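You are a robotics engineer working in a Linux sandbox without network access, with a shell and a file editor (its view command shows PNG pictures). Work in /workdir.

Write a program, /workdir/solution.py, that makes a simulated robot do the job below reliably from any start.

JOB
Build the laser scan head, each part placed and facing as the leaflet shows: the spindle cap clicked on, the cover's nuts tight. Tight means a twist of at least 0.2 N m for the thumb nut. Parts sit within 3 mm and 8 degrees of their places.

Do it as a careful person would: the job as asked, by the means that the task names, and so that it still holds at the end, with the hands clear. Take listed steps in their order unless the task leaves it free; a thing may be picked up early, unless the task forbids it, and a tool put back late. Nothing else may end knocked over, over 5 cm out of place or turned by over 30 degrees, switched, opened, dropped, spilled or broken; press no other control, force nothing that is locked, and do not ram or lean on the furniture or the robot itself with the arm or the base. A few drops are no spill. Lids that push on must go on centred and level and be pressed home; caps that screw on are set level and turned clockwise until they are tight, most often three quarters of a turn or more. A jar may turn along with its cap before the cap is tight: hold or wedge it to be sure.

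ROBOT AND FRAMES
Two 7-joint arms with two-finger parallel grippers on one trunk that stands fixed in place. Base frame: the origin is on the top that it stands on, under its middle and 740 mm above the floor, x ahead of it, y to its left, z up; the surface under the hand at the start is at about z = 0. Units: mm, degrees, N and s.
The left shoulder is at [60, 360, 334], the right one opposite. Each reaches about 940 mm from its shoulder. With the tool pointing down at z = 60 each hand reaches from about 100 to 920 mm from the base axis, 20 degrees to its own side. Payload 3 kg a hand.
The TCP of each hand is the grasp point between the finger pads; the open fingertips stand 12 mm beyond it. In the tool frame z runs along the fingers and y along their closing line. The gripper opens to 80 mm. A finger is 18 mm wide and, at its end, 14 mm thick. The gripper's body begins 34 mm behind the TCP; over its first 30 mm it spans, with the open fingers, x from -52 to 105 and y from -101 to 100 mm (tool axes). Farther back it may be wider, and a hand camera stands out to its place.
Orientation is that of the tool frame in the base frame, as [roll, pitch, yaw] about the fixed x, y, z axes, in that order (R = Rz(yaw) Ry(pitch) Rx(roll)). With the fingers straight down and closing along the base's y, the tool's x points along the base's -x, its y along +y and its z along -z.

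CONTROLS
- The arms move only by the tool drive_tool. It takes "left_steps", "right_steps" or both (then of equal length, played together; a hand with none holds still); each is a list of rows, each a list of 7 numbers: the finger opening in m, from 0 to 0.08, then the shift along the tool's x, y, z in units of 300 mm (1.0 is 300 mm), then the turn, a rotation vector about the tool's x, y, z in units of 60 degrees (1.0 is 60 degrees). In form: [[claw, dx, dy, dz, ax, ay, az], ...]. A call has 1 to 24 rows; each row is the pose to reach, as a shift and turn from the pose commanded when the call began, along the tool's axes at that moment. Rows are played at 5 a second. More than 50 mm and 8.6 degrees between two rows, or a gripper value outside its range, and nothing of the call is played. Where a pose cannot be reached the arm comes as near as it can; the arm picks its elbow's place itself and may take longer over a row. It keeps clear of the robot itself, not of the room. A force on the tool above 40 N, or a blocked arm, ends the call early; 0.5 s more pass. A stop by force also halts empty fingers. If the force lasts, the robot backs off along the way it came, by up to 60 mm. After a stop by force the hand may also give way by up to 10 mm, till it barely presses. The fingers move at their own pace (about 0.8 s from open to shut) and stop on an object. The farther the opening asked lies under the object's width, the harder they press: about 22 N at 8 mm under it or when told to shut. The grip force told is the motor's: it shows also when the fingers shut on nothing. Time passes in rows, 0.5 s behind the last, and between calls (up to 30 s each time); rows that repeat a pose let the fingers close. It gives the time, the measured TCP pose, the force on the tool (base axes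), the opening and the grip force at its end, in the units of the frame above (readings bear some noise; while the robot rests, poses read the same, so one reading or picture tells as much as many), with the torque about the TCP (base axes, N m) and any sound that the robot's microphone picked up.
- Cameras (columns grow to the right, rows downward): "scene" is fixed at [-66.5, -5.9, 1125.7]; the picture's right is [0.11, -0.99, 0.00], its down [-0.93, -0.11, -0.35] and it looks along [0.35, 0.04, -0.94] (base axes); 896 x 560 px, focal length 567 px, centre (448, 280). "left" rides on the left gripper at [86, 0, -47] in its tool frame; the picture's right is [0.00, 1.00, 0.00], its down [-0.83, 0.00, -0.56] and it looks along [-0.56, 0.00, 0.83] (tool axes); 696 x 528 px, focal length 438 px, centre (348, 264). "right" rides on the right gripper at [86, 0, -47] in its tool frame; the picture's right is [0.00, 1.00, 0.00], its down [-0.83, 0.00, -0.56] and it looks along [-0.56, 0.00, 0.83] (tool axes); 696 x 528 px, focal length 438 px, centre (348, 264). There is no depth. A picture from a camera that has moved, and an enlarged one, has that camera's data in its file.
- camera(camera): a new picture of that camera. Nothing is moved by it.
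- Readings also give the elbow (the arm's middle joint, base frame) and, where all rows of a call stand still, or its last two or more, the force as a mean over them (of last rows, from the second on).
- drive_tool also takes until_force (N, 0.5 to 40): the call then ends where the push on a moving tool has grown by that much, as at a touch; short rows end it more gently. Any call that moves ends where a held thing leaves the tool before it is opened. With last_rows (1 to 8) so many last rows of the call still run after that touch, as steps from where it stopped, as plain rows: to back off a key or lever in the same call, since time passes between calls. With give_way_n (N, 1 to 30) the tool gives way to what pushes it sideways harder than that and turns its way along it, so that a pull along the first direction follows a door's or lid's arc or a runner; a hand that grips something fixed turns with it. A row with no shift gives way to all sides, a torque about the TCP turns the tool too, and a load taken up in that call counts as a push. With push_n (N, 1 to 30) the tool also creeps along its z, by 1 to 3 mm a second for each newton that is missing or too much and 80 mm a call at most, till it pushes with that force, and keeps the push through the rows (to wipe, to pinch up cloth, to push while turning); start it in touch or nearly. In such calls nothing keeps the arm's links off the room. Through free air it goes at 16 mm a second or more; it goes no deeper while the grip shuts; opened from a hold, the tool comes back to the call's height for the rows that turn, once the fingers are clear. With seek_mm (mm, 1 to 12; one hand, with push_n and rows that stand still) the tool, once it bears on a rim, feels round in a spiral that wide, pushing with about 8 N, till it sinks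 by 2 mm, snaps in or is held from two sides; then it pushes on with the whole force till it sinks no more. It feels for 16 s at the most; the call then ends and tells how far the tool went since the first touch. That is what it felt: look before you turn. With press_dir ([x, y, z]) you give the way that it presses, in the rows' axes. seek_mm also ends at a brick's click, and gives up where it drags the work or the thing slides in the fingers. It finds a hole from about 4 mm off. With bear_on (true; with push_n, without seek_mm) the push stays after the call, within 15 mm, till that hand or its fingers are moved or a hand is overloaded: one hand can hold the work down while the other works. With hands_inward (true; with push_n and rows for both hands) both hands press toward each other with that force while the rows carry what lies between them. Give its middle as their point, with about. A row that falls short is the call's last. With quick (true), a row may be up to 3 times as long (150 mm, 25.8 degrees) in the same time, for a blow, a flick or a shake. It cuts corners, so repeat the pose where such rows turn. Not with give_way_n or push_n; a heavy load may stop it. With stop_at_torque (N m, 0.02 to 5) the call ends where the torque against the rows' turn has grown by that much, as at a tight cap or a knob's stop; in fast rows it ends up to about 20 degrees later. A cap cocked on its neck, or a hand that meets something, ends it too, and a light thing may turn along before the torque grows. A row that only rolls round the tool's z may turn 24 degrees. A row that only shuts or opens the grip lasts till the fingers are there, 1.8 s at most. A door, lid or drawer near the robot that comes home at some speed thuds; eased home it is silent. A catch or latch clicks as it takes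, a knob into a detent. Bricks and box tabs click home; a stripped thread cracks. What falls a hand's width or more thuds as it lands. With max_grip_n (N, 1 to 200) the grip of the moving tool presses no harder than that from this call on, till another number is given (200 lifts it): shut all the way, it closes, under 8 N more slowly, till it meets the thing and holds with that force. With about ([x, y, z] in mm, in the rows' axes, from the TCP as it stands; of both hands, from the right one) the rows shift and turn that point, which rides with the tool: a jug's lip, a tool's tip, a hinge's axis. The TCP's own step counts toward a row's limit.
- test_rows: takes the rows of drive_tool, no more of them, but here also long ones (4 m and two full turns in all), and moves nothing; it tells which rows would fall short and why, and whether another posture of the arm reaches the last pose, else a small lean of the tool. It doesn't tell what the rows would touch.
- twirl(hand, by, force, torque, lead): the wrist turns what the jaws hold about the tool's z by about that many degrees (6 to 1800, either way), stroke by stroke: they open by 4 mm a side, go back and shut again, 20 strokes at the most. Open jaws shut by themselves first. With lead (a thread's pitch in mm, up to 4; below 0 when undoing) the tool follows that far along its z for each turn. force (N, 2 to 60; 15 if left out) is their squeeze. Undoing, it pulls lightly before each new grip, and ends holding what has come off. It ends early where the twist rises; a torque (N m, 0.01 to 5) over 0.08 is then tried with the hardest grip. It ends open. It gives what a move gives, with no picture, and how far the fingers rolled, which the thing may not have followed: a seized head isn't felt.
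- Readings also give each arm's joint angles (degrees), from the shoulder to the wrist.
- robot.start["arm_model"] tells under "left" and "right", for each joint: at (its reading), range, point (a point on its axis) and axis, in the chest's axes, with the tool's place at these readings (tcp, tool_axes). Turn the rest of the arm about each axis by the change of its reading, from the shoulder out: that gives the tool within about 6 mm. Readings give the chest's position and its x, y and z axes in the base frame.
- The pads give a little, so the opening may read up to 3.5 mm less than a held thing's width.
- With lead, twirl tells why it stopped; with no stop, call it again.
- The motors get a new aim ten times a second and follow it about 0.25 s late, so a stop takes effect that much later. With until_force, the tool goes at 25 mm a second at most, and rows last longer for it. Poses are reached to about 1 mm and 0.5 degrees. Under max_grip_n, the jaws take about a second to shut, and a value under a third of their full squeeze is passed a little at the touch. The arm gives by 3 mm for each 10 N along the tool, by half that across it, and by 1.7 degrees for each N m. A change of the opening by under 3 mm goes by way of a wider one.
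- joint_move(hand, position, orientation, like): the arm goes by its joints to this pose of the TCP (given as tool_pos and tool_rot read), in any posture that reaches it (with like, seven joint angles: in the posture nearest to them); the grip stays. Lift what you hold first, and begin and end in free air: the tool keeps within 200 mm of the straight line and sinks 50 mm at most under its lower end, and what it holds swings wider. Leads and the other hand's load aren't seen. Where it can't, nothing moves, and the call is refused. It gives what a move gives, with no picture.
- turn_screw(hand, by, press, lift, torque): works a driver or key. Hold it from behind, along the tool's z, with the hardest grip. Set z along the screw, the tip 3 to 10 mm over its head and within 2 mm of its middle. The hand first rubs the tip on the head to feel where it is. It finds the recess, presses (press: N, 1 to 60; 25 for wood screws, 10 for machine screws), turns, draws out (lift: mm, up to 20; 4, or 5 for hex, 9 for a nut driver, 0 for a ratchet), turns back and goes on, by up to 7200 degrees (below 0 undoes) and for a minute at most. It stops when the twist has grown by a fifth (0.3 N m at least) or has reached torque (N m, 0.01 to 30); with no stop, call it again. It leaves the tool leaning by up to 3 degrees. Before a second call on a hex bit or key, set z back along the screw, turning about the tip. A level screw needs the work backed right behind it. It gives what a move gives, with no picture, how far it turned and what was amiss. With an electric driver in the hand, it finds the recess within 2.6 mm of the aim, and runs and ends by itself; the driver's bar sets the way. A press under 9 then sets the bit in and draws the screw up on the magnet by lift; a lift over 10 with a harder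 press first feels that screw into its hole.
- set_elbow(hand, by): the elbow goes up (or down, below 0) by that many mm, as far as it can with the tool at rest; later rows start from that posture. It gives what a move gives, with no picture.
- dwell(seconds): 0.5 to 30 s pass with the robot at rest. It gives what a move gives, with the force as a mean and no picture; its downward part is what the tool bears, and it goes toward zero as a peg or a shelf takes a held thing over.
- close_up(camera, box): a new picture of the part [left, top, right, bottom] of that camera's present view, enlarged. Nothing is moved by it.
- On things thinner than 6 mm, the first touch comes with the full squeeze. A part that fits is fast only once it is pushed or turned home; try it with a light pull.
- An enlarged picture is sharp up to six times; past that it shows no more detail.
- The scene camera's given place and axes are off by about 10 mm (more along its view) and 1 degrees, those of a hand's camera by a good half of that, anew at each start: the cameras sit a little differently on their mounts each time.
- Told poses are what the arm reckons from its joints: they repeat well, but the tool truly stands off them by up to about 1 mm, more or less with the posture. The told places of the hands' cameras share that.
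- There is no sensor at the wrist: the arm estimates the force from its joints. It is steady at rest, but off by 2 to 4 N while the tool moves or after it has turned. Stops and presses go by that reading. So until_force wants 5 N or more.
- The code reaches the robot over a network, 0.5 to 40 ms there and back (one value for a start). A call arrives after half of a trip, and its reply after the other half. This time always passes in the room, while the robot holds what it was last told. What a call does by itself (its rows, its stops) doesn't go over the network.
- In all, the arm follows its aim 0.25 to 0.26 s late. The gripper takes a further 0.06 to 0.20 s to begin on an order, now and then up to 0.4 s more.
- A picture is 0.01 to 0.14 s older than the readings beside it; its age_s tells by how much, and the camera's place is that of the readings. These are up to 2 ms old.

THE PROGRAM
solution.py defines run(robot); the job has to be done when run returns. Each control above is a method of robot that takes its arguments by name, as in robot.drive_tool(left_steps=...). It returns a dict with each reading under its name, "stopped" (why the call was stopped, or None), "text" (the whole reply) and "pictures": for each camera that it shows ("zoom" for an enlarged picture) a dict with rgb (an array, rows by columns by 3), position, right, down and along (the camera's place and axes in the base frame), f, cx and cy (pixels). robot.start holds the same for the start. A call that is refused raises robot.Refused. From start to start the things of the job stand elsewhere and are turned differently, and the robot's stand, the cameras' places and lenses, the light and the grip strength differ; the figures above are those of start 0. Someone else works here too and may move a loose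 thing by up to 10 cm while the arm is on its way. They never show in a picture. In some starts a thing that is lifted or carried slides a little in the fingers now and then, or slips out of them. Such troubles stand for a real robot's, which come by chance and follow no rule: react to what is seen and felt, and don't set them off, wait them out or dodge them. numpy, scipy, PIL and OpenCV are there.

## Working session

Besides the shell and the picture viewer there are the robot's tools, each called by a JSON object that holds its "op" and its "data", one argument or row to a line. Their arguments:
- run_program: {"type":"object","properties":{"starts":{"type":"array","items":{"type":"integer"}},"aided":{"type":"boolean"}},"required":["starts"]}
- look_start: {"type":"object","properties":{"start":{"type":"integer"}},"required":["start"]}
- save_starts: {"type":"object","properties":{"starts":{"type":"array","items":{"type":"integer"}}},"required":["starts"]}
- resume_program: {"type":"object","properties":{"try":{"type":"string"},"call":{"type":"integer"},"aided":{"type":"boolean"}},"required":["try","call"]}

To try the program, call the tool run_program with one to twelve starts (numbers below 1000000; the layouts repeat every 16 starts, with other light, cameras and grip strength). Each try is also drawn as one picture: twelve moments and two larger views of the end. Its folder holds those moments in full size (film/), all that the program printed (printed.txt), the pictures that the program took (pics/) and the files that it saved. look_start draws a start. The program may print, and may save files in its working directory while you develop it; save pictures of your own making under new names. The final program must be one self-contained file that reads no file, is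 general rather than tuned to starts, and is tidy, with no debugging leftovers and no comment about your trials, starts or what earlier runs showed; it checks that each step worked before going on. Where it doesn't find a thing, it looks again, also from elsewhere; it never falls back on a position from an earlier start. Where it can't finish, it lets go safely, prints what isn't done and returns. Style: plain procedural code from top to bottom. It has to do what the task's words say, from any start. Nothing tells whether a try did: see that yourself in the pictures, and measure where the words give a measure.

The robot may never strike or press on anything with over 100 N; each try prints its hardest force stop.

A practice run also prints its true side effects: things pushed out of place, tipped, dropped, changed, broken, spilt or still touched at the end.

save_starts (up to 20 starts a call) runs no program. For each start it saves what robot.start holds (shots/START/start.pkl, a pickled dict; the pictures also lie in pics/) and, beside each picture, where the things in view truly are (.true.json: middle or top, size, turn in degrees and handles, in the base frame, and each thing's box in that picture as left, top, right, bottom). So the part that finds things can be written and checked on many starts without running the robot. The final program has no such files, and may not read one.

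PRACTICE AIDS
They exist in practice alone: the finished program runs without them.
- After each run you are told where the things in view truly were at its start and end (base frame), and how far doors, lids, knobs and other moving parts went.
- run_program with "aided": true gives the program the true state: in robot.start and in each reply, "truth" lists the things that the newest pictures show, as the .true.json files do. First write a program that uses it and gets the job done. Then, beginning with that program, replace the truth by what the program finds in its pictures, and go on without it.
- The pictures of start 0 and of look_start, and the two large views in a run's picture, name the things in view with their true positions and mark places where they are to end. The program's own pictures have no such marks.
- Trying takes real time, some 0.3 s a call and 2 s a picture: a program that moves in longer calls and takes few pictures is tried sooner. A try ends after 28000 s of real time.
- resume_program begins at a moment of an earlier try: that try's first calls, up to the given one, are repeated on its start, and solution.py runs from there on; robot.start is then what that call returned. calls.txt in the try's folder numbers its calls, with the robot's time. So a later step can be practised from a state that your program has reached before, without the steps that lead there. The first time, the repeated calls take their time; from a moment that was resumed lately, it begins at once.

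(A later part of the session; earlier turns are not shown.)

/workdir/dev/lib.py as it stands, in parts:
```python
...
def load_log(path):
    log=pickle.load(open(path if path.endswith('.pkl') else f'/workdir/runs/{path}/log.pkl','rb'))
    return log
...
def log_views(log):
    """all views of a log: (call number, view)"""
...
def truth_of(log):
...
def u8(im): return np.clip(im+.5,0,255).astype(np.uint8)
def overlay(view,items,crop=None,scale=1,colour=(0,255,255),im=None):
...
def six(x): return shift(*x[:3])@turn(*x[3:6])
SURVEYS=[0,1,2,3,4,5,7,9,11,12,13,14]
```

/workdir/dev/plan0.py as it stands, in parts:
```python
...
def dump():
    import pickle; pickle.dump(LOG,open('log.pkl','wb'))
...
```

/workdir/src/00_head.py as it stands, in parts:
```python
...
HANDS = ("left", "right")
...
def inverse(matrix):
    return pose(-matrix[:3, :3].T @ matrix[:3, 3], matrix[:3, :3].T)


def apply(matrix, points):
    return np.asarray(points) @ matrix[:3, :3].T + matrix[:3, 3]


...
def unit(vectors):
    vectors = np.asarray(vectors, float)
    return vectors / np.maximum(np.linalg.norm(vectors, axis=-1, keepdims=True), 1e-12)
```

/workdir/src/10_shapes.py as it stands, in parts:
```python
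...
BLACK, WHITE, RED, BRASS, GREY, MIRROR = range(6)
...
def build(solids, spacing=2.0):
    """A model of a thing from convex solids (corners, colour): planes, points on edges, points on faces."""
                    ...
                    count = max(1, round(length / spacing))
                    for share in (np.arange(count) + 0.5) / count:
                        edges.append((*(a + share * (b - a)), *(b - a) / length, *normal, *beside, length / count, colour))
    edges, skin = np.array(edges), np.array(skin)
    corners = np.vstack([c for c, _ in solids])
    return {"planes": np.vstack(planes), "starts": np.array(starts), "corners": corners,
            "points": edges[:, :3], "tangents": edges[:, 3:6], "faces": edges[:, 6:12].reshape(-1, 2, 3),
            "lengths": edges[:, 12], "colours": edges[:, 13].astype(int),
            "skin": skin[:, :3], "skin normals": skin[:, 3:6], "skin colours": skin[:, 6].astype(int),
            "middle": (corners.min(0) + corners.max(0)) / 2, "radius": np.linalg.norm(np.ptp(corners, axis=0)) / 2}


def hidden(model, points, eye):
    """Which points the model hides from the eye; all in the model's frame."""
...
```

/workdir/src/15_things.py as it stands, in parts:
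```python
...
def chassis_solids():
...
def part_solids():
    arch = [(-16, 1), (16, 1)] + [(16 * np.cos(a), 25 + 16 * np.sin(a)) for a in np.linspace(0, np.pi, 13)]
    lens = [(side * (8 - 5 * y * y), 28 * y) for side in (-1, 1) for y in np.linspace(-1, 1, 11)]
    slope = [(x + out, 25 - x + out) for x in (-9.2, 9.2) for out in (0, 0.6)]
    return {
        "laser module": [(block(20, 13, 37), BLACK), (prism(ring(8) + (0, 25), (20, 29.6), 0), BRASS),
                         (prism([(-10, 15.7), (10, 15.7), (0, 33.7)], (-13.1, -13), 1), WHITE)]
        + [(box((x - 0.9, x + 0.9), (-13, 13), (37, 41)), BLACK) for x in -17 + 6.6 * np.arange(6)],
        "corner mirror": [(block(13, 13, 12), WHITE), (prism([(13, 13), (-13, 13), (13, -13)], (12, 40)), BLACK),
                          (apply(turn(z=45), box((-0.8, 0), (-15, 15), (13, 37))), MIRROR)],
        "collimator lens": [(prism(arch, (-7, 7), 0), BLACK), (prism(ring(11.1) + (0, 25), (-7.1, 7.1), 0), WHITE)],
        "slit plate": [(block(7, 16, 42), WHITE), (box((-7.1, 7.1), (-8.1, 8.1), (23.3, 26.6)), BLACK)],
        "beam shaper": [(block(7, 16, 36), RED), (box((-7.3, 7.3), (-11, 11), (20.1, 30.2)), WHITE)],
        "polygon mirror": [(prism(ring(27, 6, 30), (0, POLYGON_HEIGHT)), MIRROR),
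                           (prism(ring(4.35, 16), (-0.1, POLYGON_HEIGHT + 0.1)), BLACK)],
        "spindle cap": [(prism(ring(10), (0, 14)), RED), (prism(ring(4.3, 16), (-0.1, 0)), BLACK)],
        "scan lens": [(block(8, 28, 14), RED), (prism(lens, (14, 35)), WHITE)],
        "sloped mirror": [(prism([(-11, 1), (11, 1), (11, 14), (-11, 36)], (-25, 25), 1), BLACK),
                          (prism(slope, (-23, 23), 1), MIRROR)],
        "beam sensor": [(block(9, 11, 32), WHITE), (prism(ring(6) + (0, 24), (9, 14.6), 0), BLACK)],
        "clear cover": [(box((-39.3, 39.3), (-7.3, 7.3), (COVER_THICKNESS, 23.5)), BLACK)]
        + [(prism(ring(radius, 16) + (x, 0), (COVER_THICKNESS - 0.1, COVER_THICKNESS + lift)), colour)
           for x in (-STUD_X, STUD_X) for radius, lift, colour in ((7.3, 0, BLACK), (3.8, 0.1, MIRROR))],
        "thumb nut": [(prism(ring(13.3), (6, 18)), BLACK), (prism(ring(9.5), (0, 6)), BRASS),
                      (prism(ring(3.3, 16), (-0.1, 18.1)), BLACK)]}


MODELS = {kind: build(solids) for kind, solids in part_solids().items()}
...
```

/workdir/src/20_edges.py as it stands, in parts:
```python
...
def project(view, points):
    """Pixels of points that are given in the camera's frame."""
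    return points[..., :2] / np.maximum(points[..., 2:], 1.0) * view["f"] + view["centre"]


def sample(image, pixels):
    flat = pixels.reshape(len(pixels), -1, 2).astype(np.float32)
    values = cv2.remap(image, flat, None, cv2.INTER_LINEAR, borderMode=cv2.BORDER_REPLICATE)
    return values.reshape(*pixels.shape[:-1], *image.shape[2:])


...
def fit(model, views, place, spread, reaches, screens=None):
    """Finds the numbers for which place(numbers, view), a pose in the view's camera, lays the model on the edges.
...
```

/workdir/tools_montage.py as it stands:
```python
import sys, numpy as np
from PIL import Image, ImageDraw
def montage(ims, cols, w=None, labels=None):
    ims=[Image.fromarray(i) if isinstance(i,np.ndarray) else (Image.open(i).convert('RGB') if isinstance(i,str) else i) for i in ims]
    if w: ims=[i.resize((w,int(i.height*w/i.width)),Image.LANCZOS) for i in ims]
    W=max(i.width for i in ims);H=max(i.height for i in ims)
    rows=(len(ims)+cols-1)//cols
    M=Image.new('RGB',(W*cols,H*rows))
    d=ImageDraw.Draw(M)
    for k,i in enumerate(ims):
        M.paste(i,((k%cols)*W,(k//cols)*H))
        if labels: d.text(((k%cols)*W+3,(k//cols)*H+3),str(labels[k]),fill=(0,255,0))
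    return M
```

View /workdir/view/a.png

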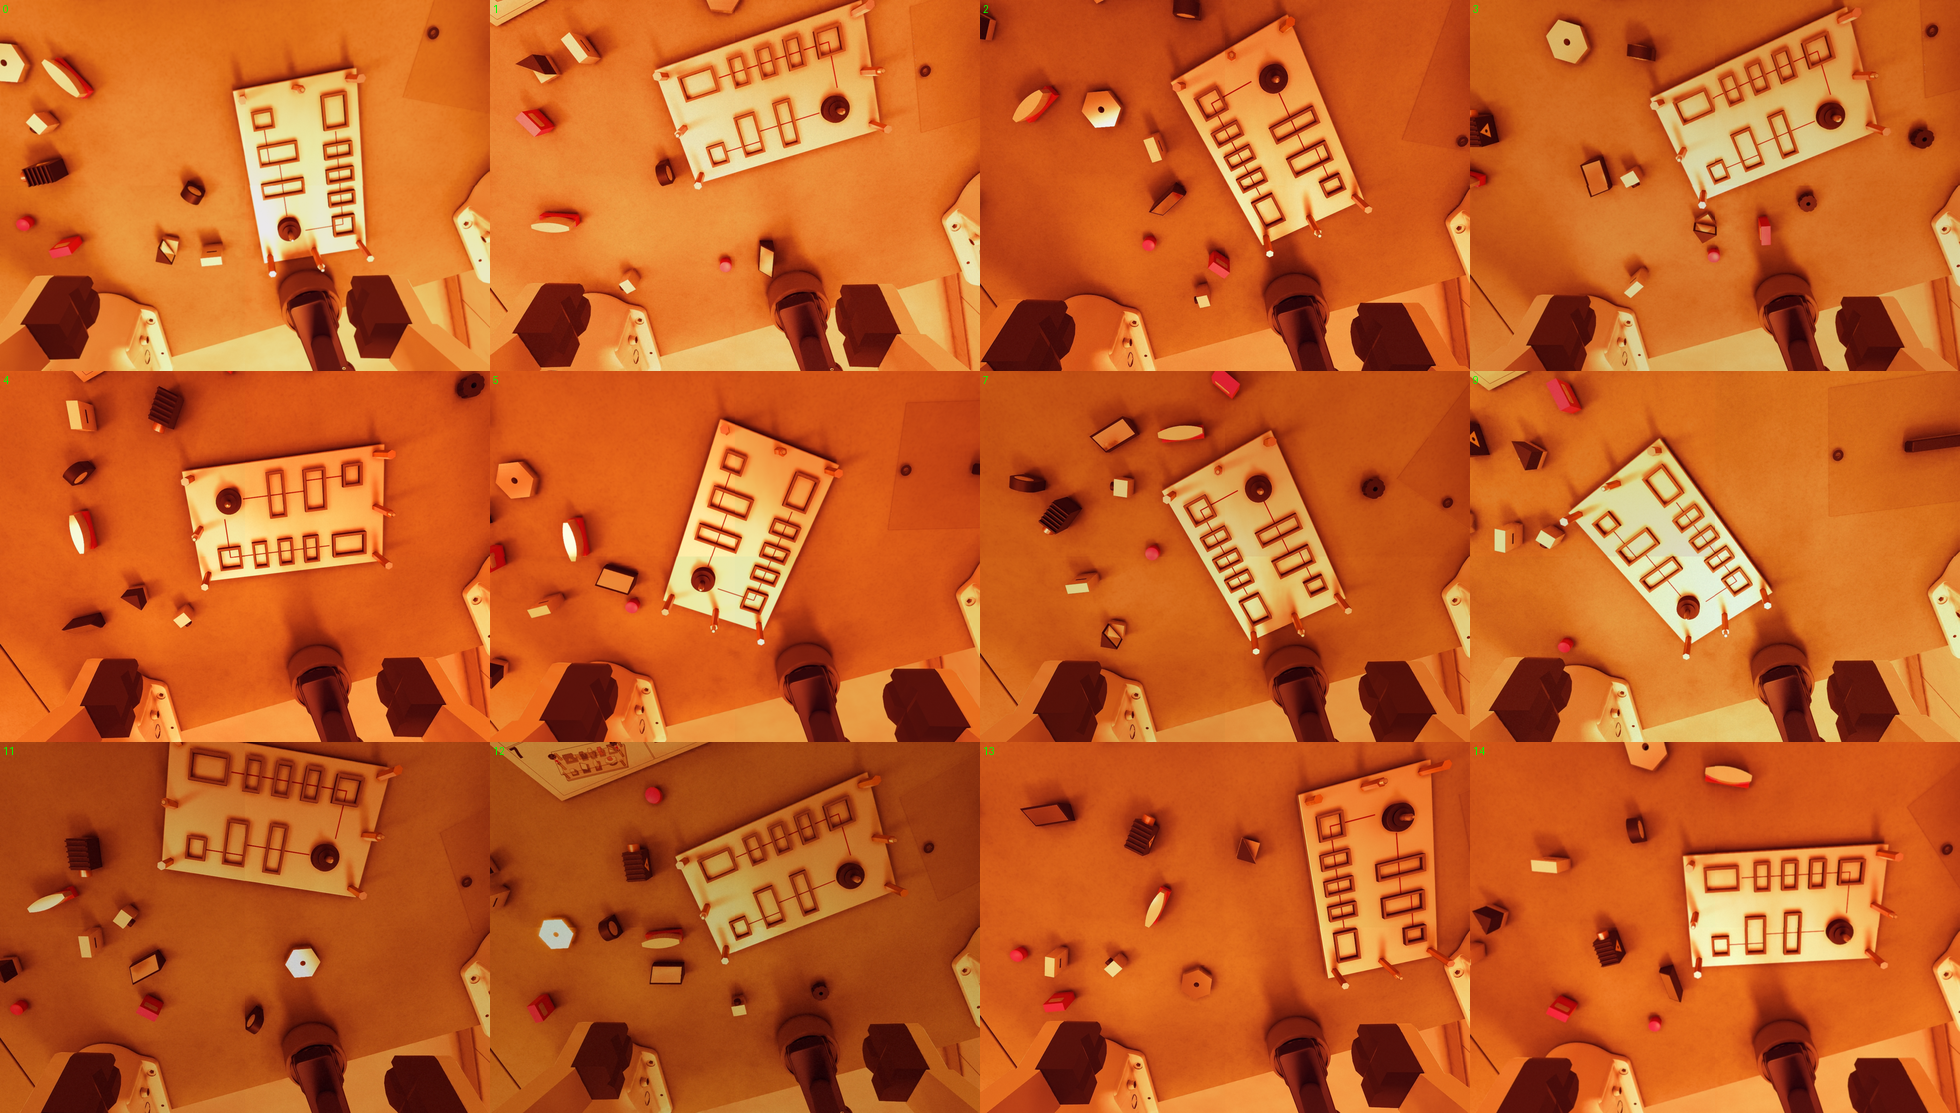

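View /workdir/view/b.png

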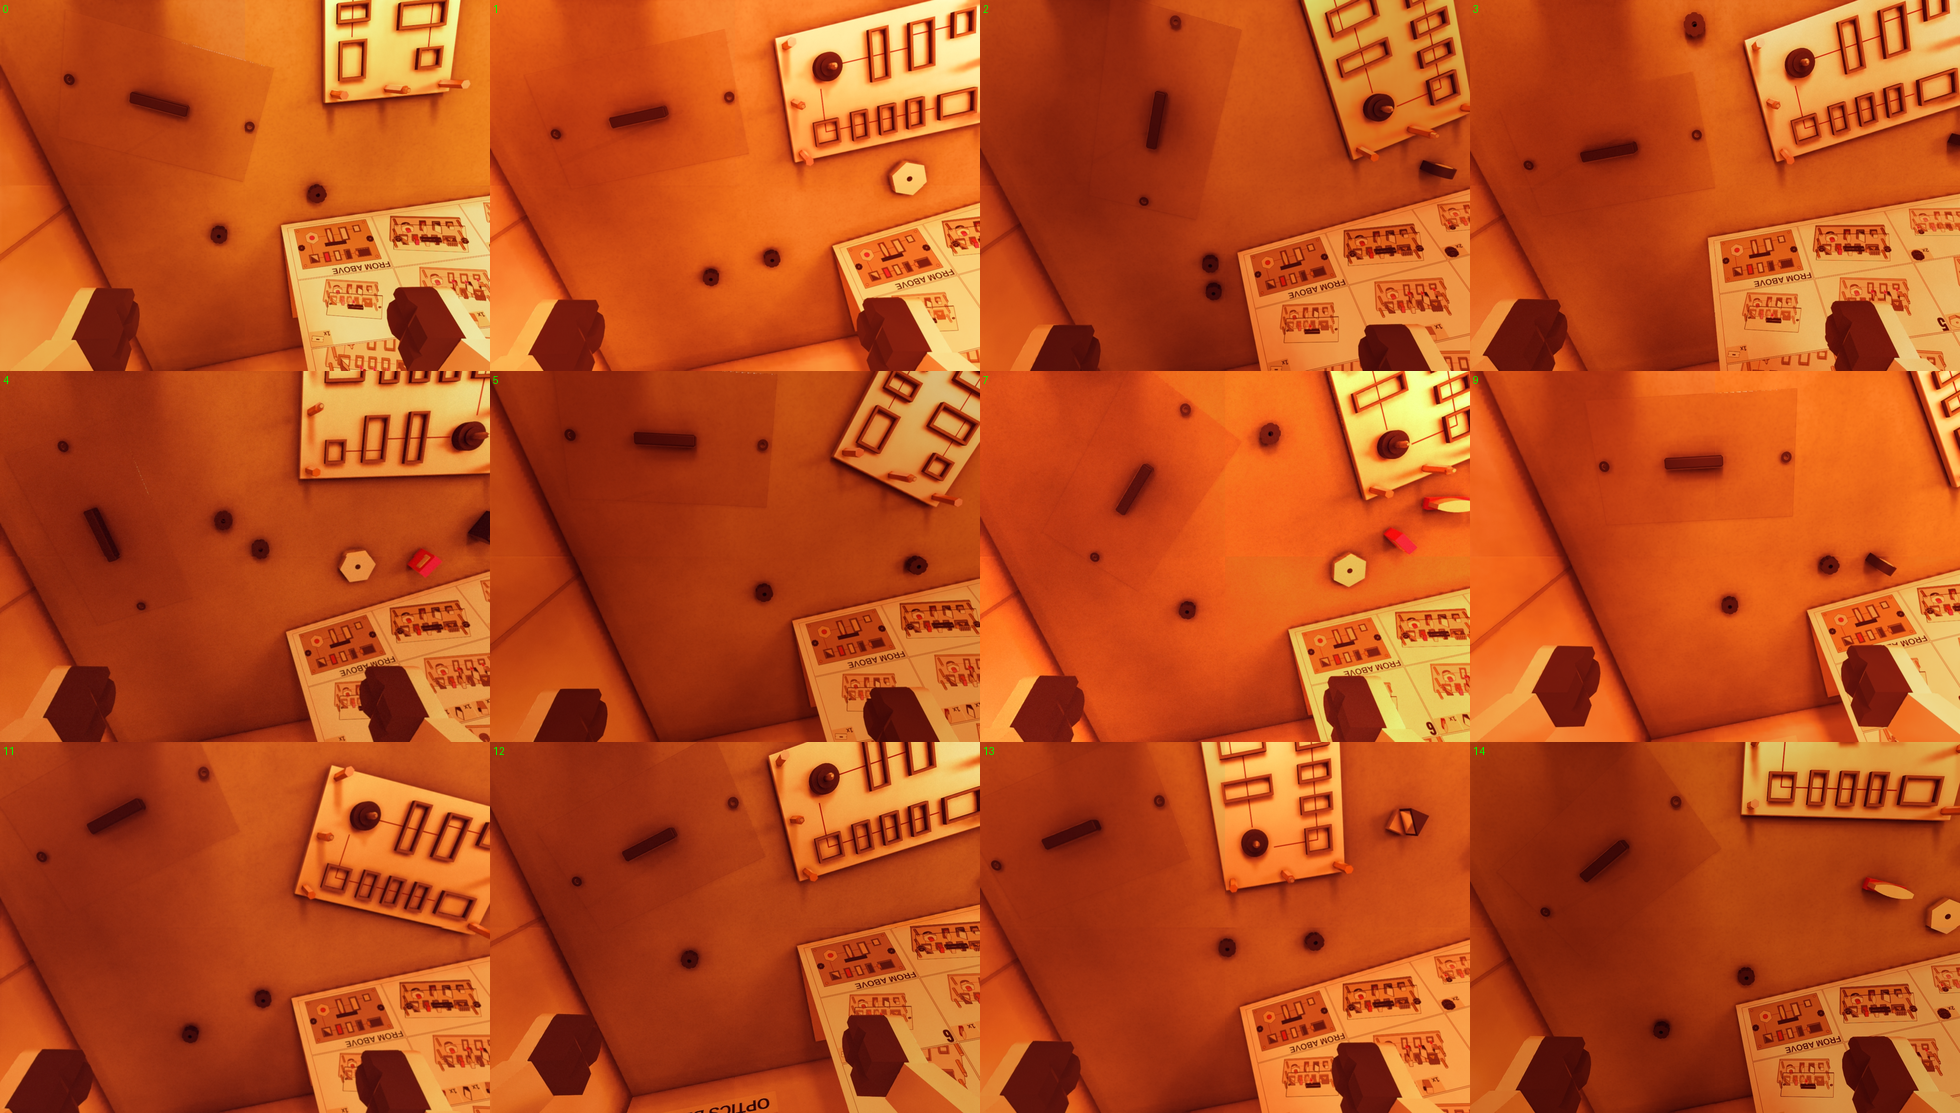

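```bash
cd /workdir && cat > dev/mk_mounts.py <<'EOF'
exec(open('/workdir/dev/lib.py').read())
from scipy.optimize import least_squares
out={}
PS=part_solids()
for s in SURVEYS:
    log=load_log(f'009_start{s}'); cell,V=log_views(log); T=truth_of(log)
    sol=[]
    for kind,P in T:
        if kind=='leaflet': continue
        src=PS[kind] if kind!='chassis' else [chassis_solids()[i] for i in [0]+list(range(1,33))+[-3,-2]]
        sol+=[(apply(P,c),col) for c,col in src]
    M=build(sol,6.0); out[s]={}
    for h in HANDS:
        W=[v for v in V if v['hand']==h]; best=None
        for trial in range(3):
            x0=np.zeros(6) if trial==0 else np.random.randn(6)*[3,3,3,.4,.4,.4]
            x,q,sd=fit(M,W,lambda x,v:inverse(v['told']@six(x0+x)),[5,5,5,.7,.7,.7],[12,9,7,5,4,3,2,1.5,1.2,1,1])
            if best is None or q>best[0]: best=(q,x0+x)
            if q>.55: break
        out[s][h]=six(best[1]); print(s,h,best[1],round(best[0],2),flush=True)
pickle.dump(out,open('/workdir/dev/survey_mounts.pkl','wb'))
EOF
time python dev/mk_mounts.py
```

```text
0 left [ 7.    5.91  0.56 -0.05  0.24 -0.04] 0.69
0 right [-5.96  1.8   0.73 -0.27  0.01  0.16] 0.73
1 left [ 5.19  2.62 -1.4  -0.04  0.77 -0.39] 0.53
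1 right [-0.1  -3.1   4.46 -0.3   0.56 -0.12] 0.59
2 left [ 1.65 -0.47  9.82 -0.4  -0.11 -0.09] 0.44
2 right [-0.26 -7.55  4.46  0.42 -0.41  0.3 ] 0.73
3 left [ 0.15 -0.61 -3.54  0.11 -0.33  0.01] 0.49
3 right [ 4.74 -6.09  5.29 -0.64  0.21 -0.5 ] 0.53
4 left [-4.78  1.4  -5.29  0.44 -0.2   0.5 ] 0.54
4 right [-1.1  -6.89 -2.88 -0.62  0.74 -0.32] 0.53
5 left [-5.94  3.76  6.75 -0.21 -0.01 -0.9 ] 0.56
5 right [-1.97 -9.85  5.2  -0.92  0.66 -0.09] 0.63
7 left [-3.37  2.02  2.47  0.13  0.09 -0.09] 0.65
7 right [ 7.97 -4.53 -3.64  0.37 -0.34  0.11] 0.71
9 left [ 4.18  3.63  3.96 -0.11  0.02 -0.45] 0.68
9 right [-2.27 -2.02 -2.03 -1.03 -0.34  0.23] 0.63
11 left [-4.09 -2.62  5.95  0.59  0.52 -0.71] 0.64
11 right [ 7.    0.48  5.59  0.7  -0.07 -0.26] 0.63
12 left [-3.9   1.89 -7.27  0.18 -0.42 -0.3 ] 0.55
12 right [ 5.08  6.97 -1.97 -0.06 -0.28 -0.04] 0.7
13 left [-0.63  5.1  -0.36  0.68 -0.5  -0.21] 0.75
13 right [ 5.32 -2.95  2.41 -0.04 -0.17 -0.01] 0.57
14 left [ 4.42 -4.94  9.25  0.07 -0.49  0.13] 0.43
14 right [-3.62 -0.54 -1.37 -0.28  0.12  0.06] 0.58
real	0m43.602s
user	1m17.979s
sys	0m0.436s
```

```bash
cd /workdir && cat >> dev/lib.py <<'EOF'
def survey(s):
    log=load_log(f'009_start{s}'); cell,V=log_views(log); T=truth_of(log)
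    cell['mounts']=pickle.load(open('/workdir/dev/survey_mounts.pkl','rb'))[s]
    for v in V: v['camera']=v['told']@cell['mounts'][v['hand']]
    return cell,V,T
EOF
cat > dev/colours.py <<'EOF'
exec(open('/workdir/dev/lib.py').read())
rows=[]
kinds=list(MODELS)
for s in SURVEYS:
    cell,V,T=survey(s)
    for v in V:
        C=inverse(v['camera'])
        for kind,P in T:
            if kind in('leaflet',): continue
            M=MODELS[kind]; c=project(v,apply(C@P,M['middle']))
            if not(70<c[0]<1320 and 70<c[1]<740): continue
            eye=inverse(C@P)[:3,3]
            ok=(unit(eye-M['skin'])*M['skin normals']).sum(1)>.3
            ok[ok]=~hidden(M,M['skin'][ok],eye)
            px=project(v,apply(C@P,M['skin'][ok])); ins=(px>0).all(1)&(px<(1390,760)).all(1)
            r=60 if kind not in('chassis','clear cover') else 190
            g=np.random.uniform(-r,r,(400,3))*[1,1,0]+P[:3,3]
            gp=project(v,apply(C,g)); gp=gp[(gp>0).all(1)&(gp<(1390,760)).all(1)]
            B=sample(v['image'],gp[:,None])[:,0]; b=np.median(B,0)
            col=sample(v['image'],px[ins][:,None])[:,0]
            for cc,cl,nz in zip(col,M['skin colours'][ok][ins],M['skin normals'][ok][ins,2]): rows.append((s,kinds.index(kind),cl,nz,*cc,*b))
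            if r==60:
                for cc in B[:40]: rows.append((s,-1,6,1,*cc,*b))
R=np.array(rows); np.save('/workdir/dev/colours.npy',R)
EOF
python dev/colours.py; python - <<'EOF'
import numpy as np
import matplotlib
EOF
python - <<'EOF'
exec(open('/workdir/dev/lib.py').read())
R=np.load('dev/colours.npy'); kinds=list(MODELS)
k=8
L=np.log((R[:,4:7]+k)/(R[:,7:10]+k))
F=np.c_[L[:,1],L[:,0]-L[:,1],L[:,2]-L[:,1]]
names='BLACK WHITE RED BRASS GREY MIRROR bench'.split()
for cl in range(7):
  for kd in np.unique(R[R[:,2]==cl,1]).astype(int):
    for top in (1,0):
        m=(R[:,2]==cl)&(R[:,1]==kd)&((R[:,3]>.6)==top)
        if m.sum()>150: print(f'{names[cl]:6s} {kinds[kd] if kd>=0 else "":16s} top={top} n={m.sum():6d}',' | '.join(str(np.percentile(F[m,j],[10,50,90])) for j in range(3)))
EOF
```

```text
BLACK  laser module     top=1 n=  3314 [-1.71 -1.32 -0.95] | [0.29 0.47 0.62] | [0.64 0.84 1.09]
BLACK  laser module     top=0 n=  4143 [-1.96 -1.62 -1.32] | [0.37 0.52 0.69] | [0.79 0.99 1.19]
BLACK  corner mirror    top=1 n=   957 [-1.34 -1.1  -0.89] | [0.35 0.48 0.67] | [0.24 0.62 0.77]
BLACK  corner mirror    top=0 n=  1125 [-1.9  -1.66 -0.93] | [0.34 0.6  0.83] | [0.32 0.88 1.1 ]
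BLACK  collimator lens  top=1 n=  1484 [-1.6 -1.3 -0.9] | [0.35 0.5  0.74] | [0.34 0.71 0.9 ]
BLACK  collimator lens  top=0 n=  1835 [-1.94 -1.63 -0.98] | [0.34 0.55 0.8 ] | [0.38 0.89 1.17]
BLACK  polygon mirror   top=1 n=   165 [-1.76 -1.16  0.41] | [-0.39  0.43  0.72] | [0.14 0.56 0.98]
BLACK  sloped mirror    top=1 n=   962 [-1.7  -1.31 -0.19] | [0.01 0.51 0.76] | [0.19 0.6  0.9 ]
BLACK  sloped mirror    top=0 n=  2303 [-1.99 -1.68 -1.45] | [0.45 0.57 0.75] | [0.81 1.   1.2 ]
BLACK  beam sensor      top=1 n=   158 [-1.75 -1.29 -0.61] | [0.2  0.6  0.82] | [0.28 0.69 0.94]
BLACK  clear cover      top=1 n=  3273 [-1.28 -1.11 -0.66] | [0.21 0.33 0.48] | [0.39 0.7  0.79]
BLACK  clear cover      top=0 n=  1404 [-1.47 -1.32 -0.78] | [0.2  0.33 0.43] | [0.53 0.87 0.98]
BLACK  thumb nut        top=1 n=  2451 [-1.51 -1.27 -0.89] | [0.31 0.46 0.61] | [0.53 0.78 0.93]
BLACK  thumb nut        top=0 n=   870 [-1.89 -1.61 -1.19] | [0.36 0.53 0.74] | [0.67 0.96 1.13]
BLACK  chassis          top=1 n=  1491 [-1.64 -1.3  -0.8 ] | [0.39 0.54 0.77] | [0.32 0.71 0.94]
BLACK  chassis          top=0 n=   412 [-2.14 -1.87 -1.4 ] | [0.51 0.78 1.07] | [0.53 1.02 1.23]
WHITE  corner mirror    top=1 n=   639 [-0.73  0.27  0.53] | [-0.45 -0.18  0.37] | [-0.04  0.29  0.51]
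WHITE  corner mirror    top=0 n=   672 [-0.87 -0.42 -0.  ] | [0.   0.23 0.48] | [-0.04  0.2   0.46]
WHITE  collimator lens  top=0 n=   534 [-0.58  0.12  0.43] | [-0.27 -0.1   0.29] | [-0.1   0.2   0.42]
WHITE  slit plate       top=1 n=  1628 [0.58 0.8  0.89] | [-0.7  -0.65 -0.56] | [0.34 0.54 0.8 ]
WHITE  slit plate       top=0 n=  2666 [-0.49 -0.12  0.2 ] | [-0.14  0.09  0.3 ] | [-0.09  0.1   0.3 ]
WHITE  beam shaper      top=0 n=   246 [-0.7  -0.18  0.16] | [-0.11  0.12  0.59] | [-0.13  0.12  0.41]
WHITE  scan lens        top=1 n=  2760 [0.54 0.75 0.91] | [-0.7  -0.57 -0.47] | [0.2  0.38 0.86]
WHITE  scan lens        top=0 n=  1690 [-0.49 -0.15  0.2 ] | [-0.13  0.12  0.39] | [-0.08  0.13  0.33]
WHITE  beam sensor      top=1 n=  1165 [0.68 0.75 0.88] | [-0.71 -0.64 -0.6 ] | [0.38 0.74 0.91]
WHITE  beam sensor      top=0 n=  1357 [-0.72 -0.36  0.2 ] | [-0.13  0.24  0.4 ] | [0.01 0.21 0.42]
WHITE  chassis          top=1 n= 64207 [0.02 0.51 0.82] | [-0.68 -0.43 -0.  ] | [0.09 0.39 0.73]
WHITE  chassis          top=0 n=   688 [-1.11 -0.8  -0.11] | [0.05 0.41 0.57] | [0.06 0.33 0.63]
RED    beam shaper      top=1 n=  1160 [-0.76 -0.5  -0.1 ] | [0.11 0.62 0.97] | [0.88 1.27 1.37]
RED    beam shaper      top=0 n=  1477 [-1.87 -1.43 -0.84] | [0.76 1.37 1.7 ] | [0.29 0.79 1.13]
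RED    spindle cap      top=1 n=   816 [-0.97 -0.63 -0.23] | [0.31 0.74 1.12] | [0.82 1.25 1.46]
RED    spindle cap      top=0 n=   381 [-2.05 -1.63 -1.03] | [0.9  1.53 1.74] | [0.56 0.95 1.24]
RED    scan lens        top=1 n=   414 [-1.77 -1.21 -0.38] | [0.34 1.22 1.62] | [0.17 0.62 1.11]
RED    scan lens        top=0 n=  1104 [-1.85 -1.56 -1.03] | [0.86 1.47 1.69] | [0.37 0.85 1.12]
BRASS  laser module     top=1 n=   476 [-0.6  -0.18  0.57] | [-0.41  0.25  0.46] | [-0.52 -0.14  0.6 ]
BRASS  laser module     top=0 n=   163 [-1.14 -0.57 -0.31] | [0.21 0.4  0.58] | [-0.18  0.15  0.5 ]
BRASS  chassis          top=1 n=   441 [-0.42  0.14  0.73] | [-0.63 -0.07  0.37] | [-0.43  0.3   0.75]
BRASS  chassis          top=0 n=  2035 [-0.84 -0.44  0.22] | [-0.11  0.39  0.62] | [-0.47 -0.06  0.35]
GREY   chassis          top=1 n=  7810 [-0.79 -0.32  0.09] | [-0.11  0.21  0.43] | [-0.05  0.22  0.45]
GREY   chassis          top=0 n=  4120 [-2.01 -1.6  -0.61] | [0.26 0.72 1.04] | [0.18 0.59 1.01]
MIRROR corner mirror    top=0 n=   545 [-0.38  0.23  0.61] | [-0.59 -0.19  0.17] | [-0.1   0.25  0.67]
MIRROR polygon mirror   top=1 n=  5907 [-0.05  0.48  0.75] | [-0.64 -0.36  0.06] | [-0.02  0.32  0.66]
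MIRROR polygon mirror   top=0 n=  1488 [-0.84 -0.44 -0.07] | [0.03 0.21 0.4 ] | [0.01 0.21 0.42]
MIRROR sloped mirror    top=1 n=  4072 [-0.45  0.08  0.46] | [-0.33 -0.04  0.25] | [-0.06  0.19  0.43]
MIRROR clear cover      top=1 n=   168 [-1.14 -0.77 -0.45] | [0.1  0.24 0.41] | [0.31 0.47 0.67]
bench                   top=1 n= 14880 [-0.49  0.    0.16] | [-0.1  -0.    0.25] | [-0.08  0.02  0.35]Traceback (most recent call last):
  File "<stdin>", line 2, in <module>
ModuleNotFoundError: No module named 'matplotlib'
```

```bash
cd /workdir && python - <<'EOF'
exec(open('/workdir/dev/lib.py').read())
ims=[]
for s in [4,9,12,3]:
    cell,V,T=survey(s)
    P=dict(T)['leaflet']
    for k in (0,2): ims.append(overlay(V[k],[(MODELS['leaflet'],P)])[400:])
    v=V[0]
    g=np.stack(np.meshgrid(np.arange(900,0,-1.4),np.arange(100,-750,-1.4),[0],indexing='xy'),-1)[:,:,0]
    px=project(v,apply(inverse(v['camera']),g)); im=u8(sample(v['image'],px)); im[(px<0).any(2)|(px>(1392,1056)).any(2)]=0
    for y in(-500,-600,-700): im[int((100-y)/1.4),::6]=(0,255,0)
    for x in(700,800): im[::6,int((900-x)/1.4)]=(0,255,0)
    ims.append(im[300:])
montage(ims,3,640).save('view/a.png')
EOF
```

```text
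(no output)
```

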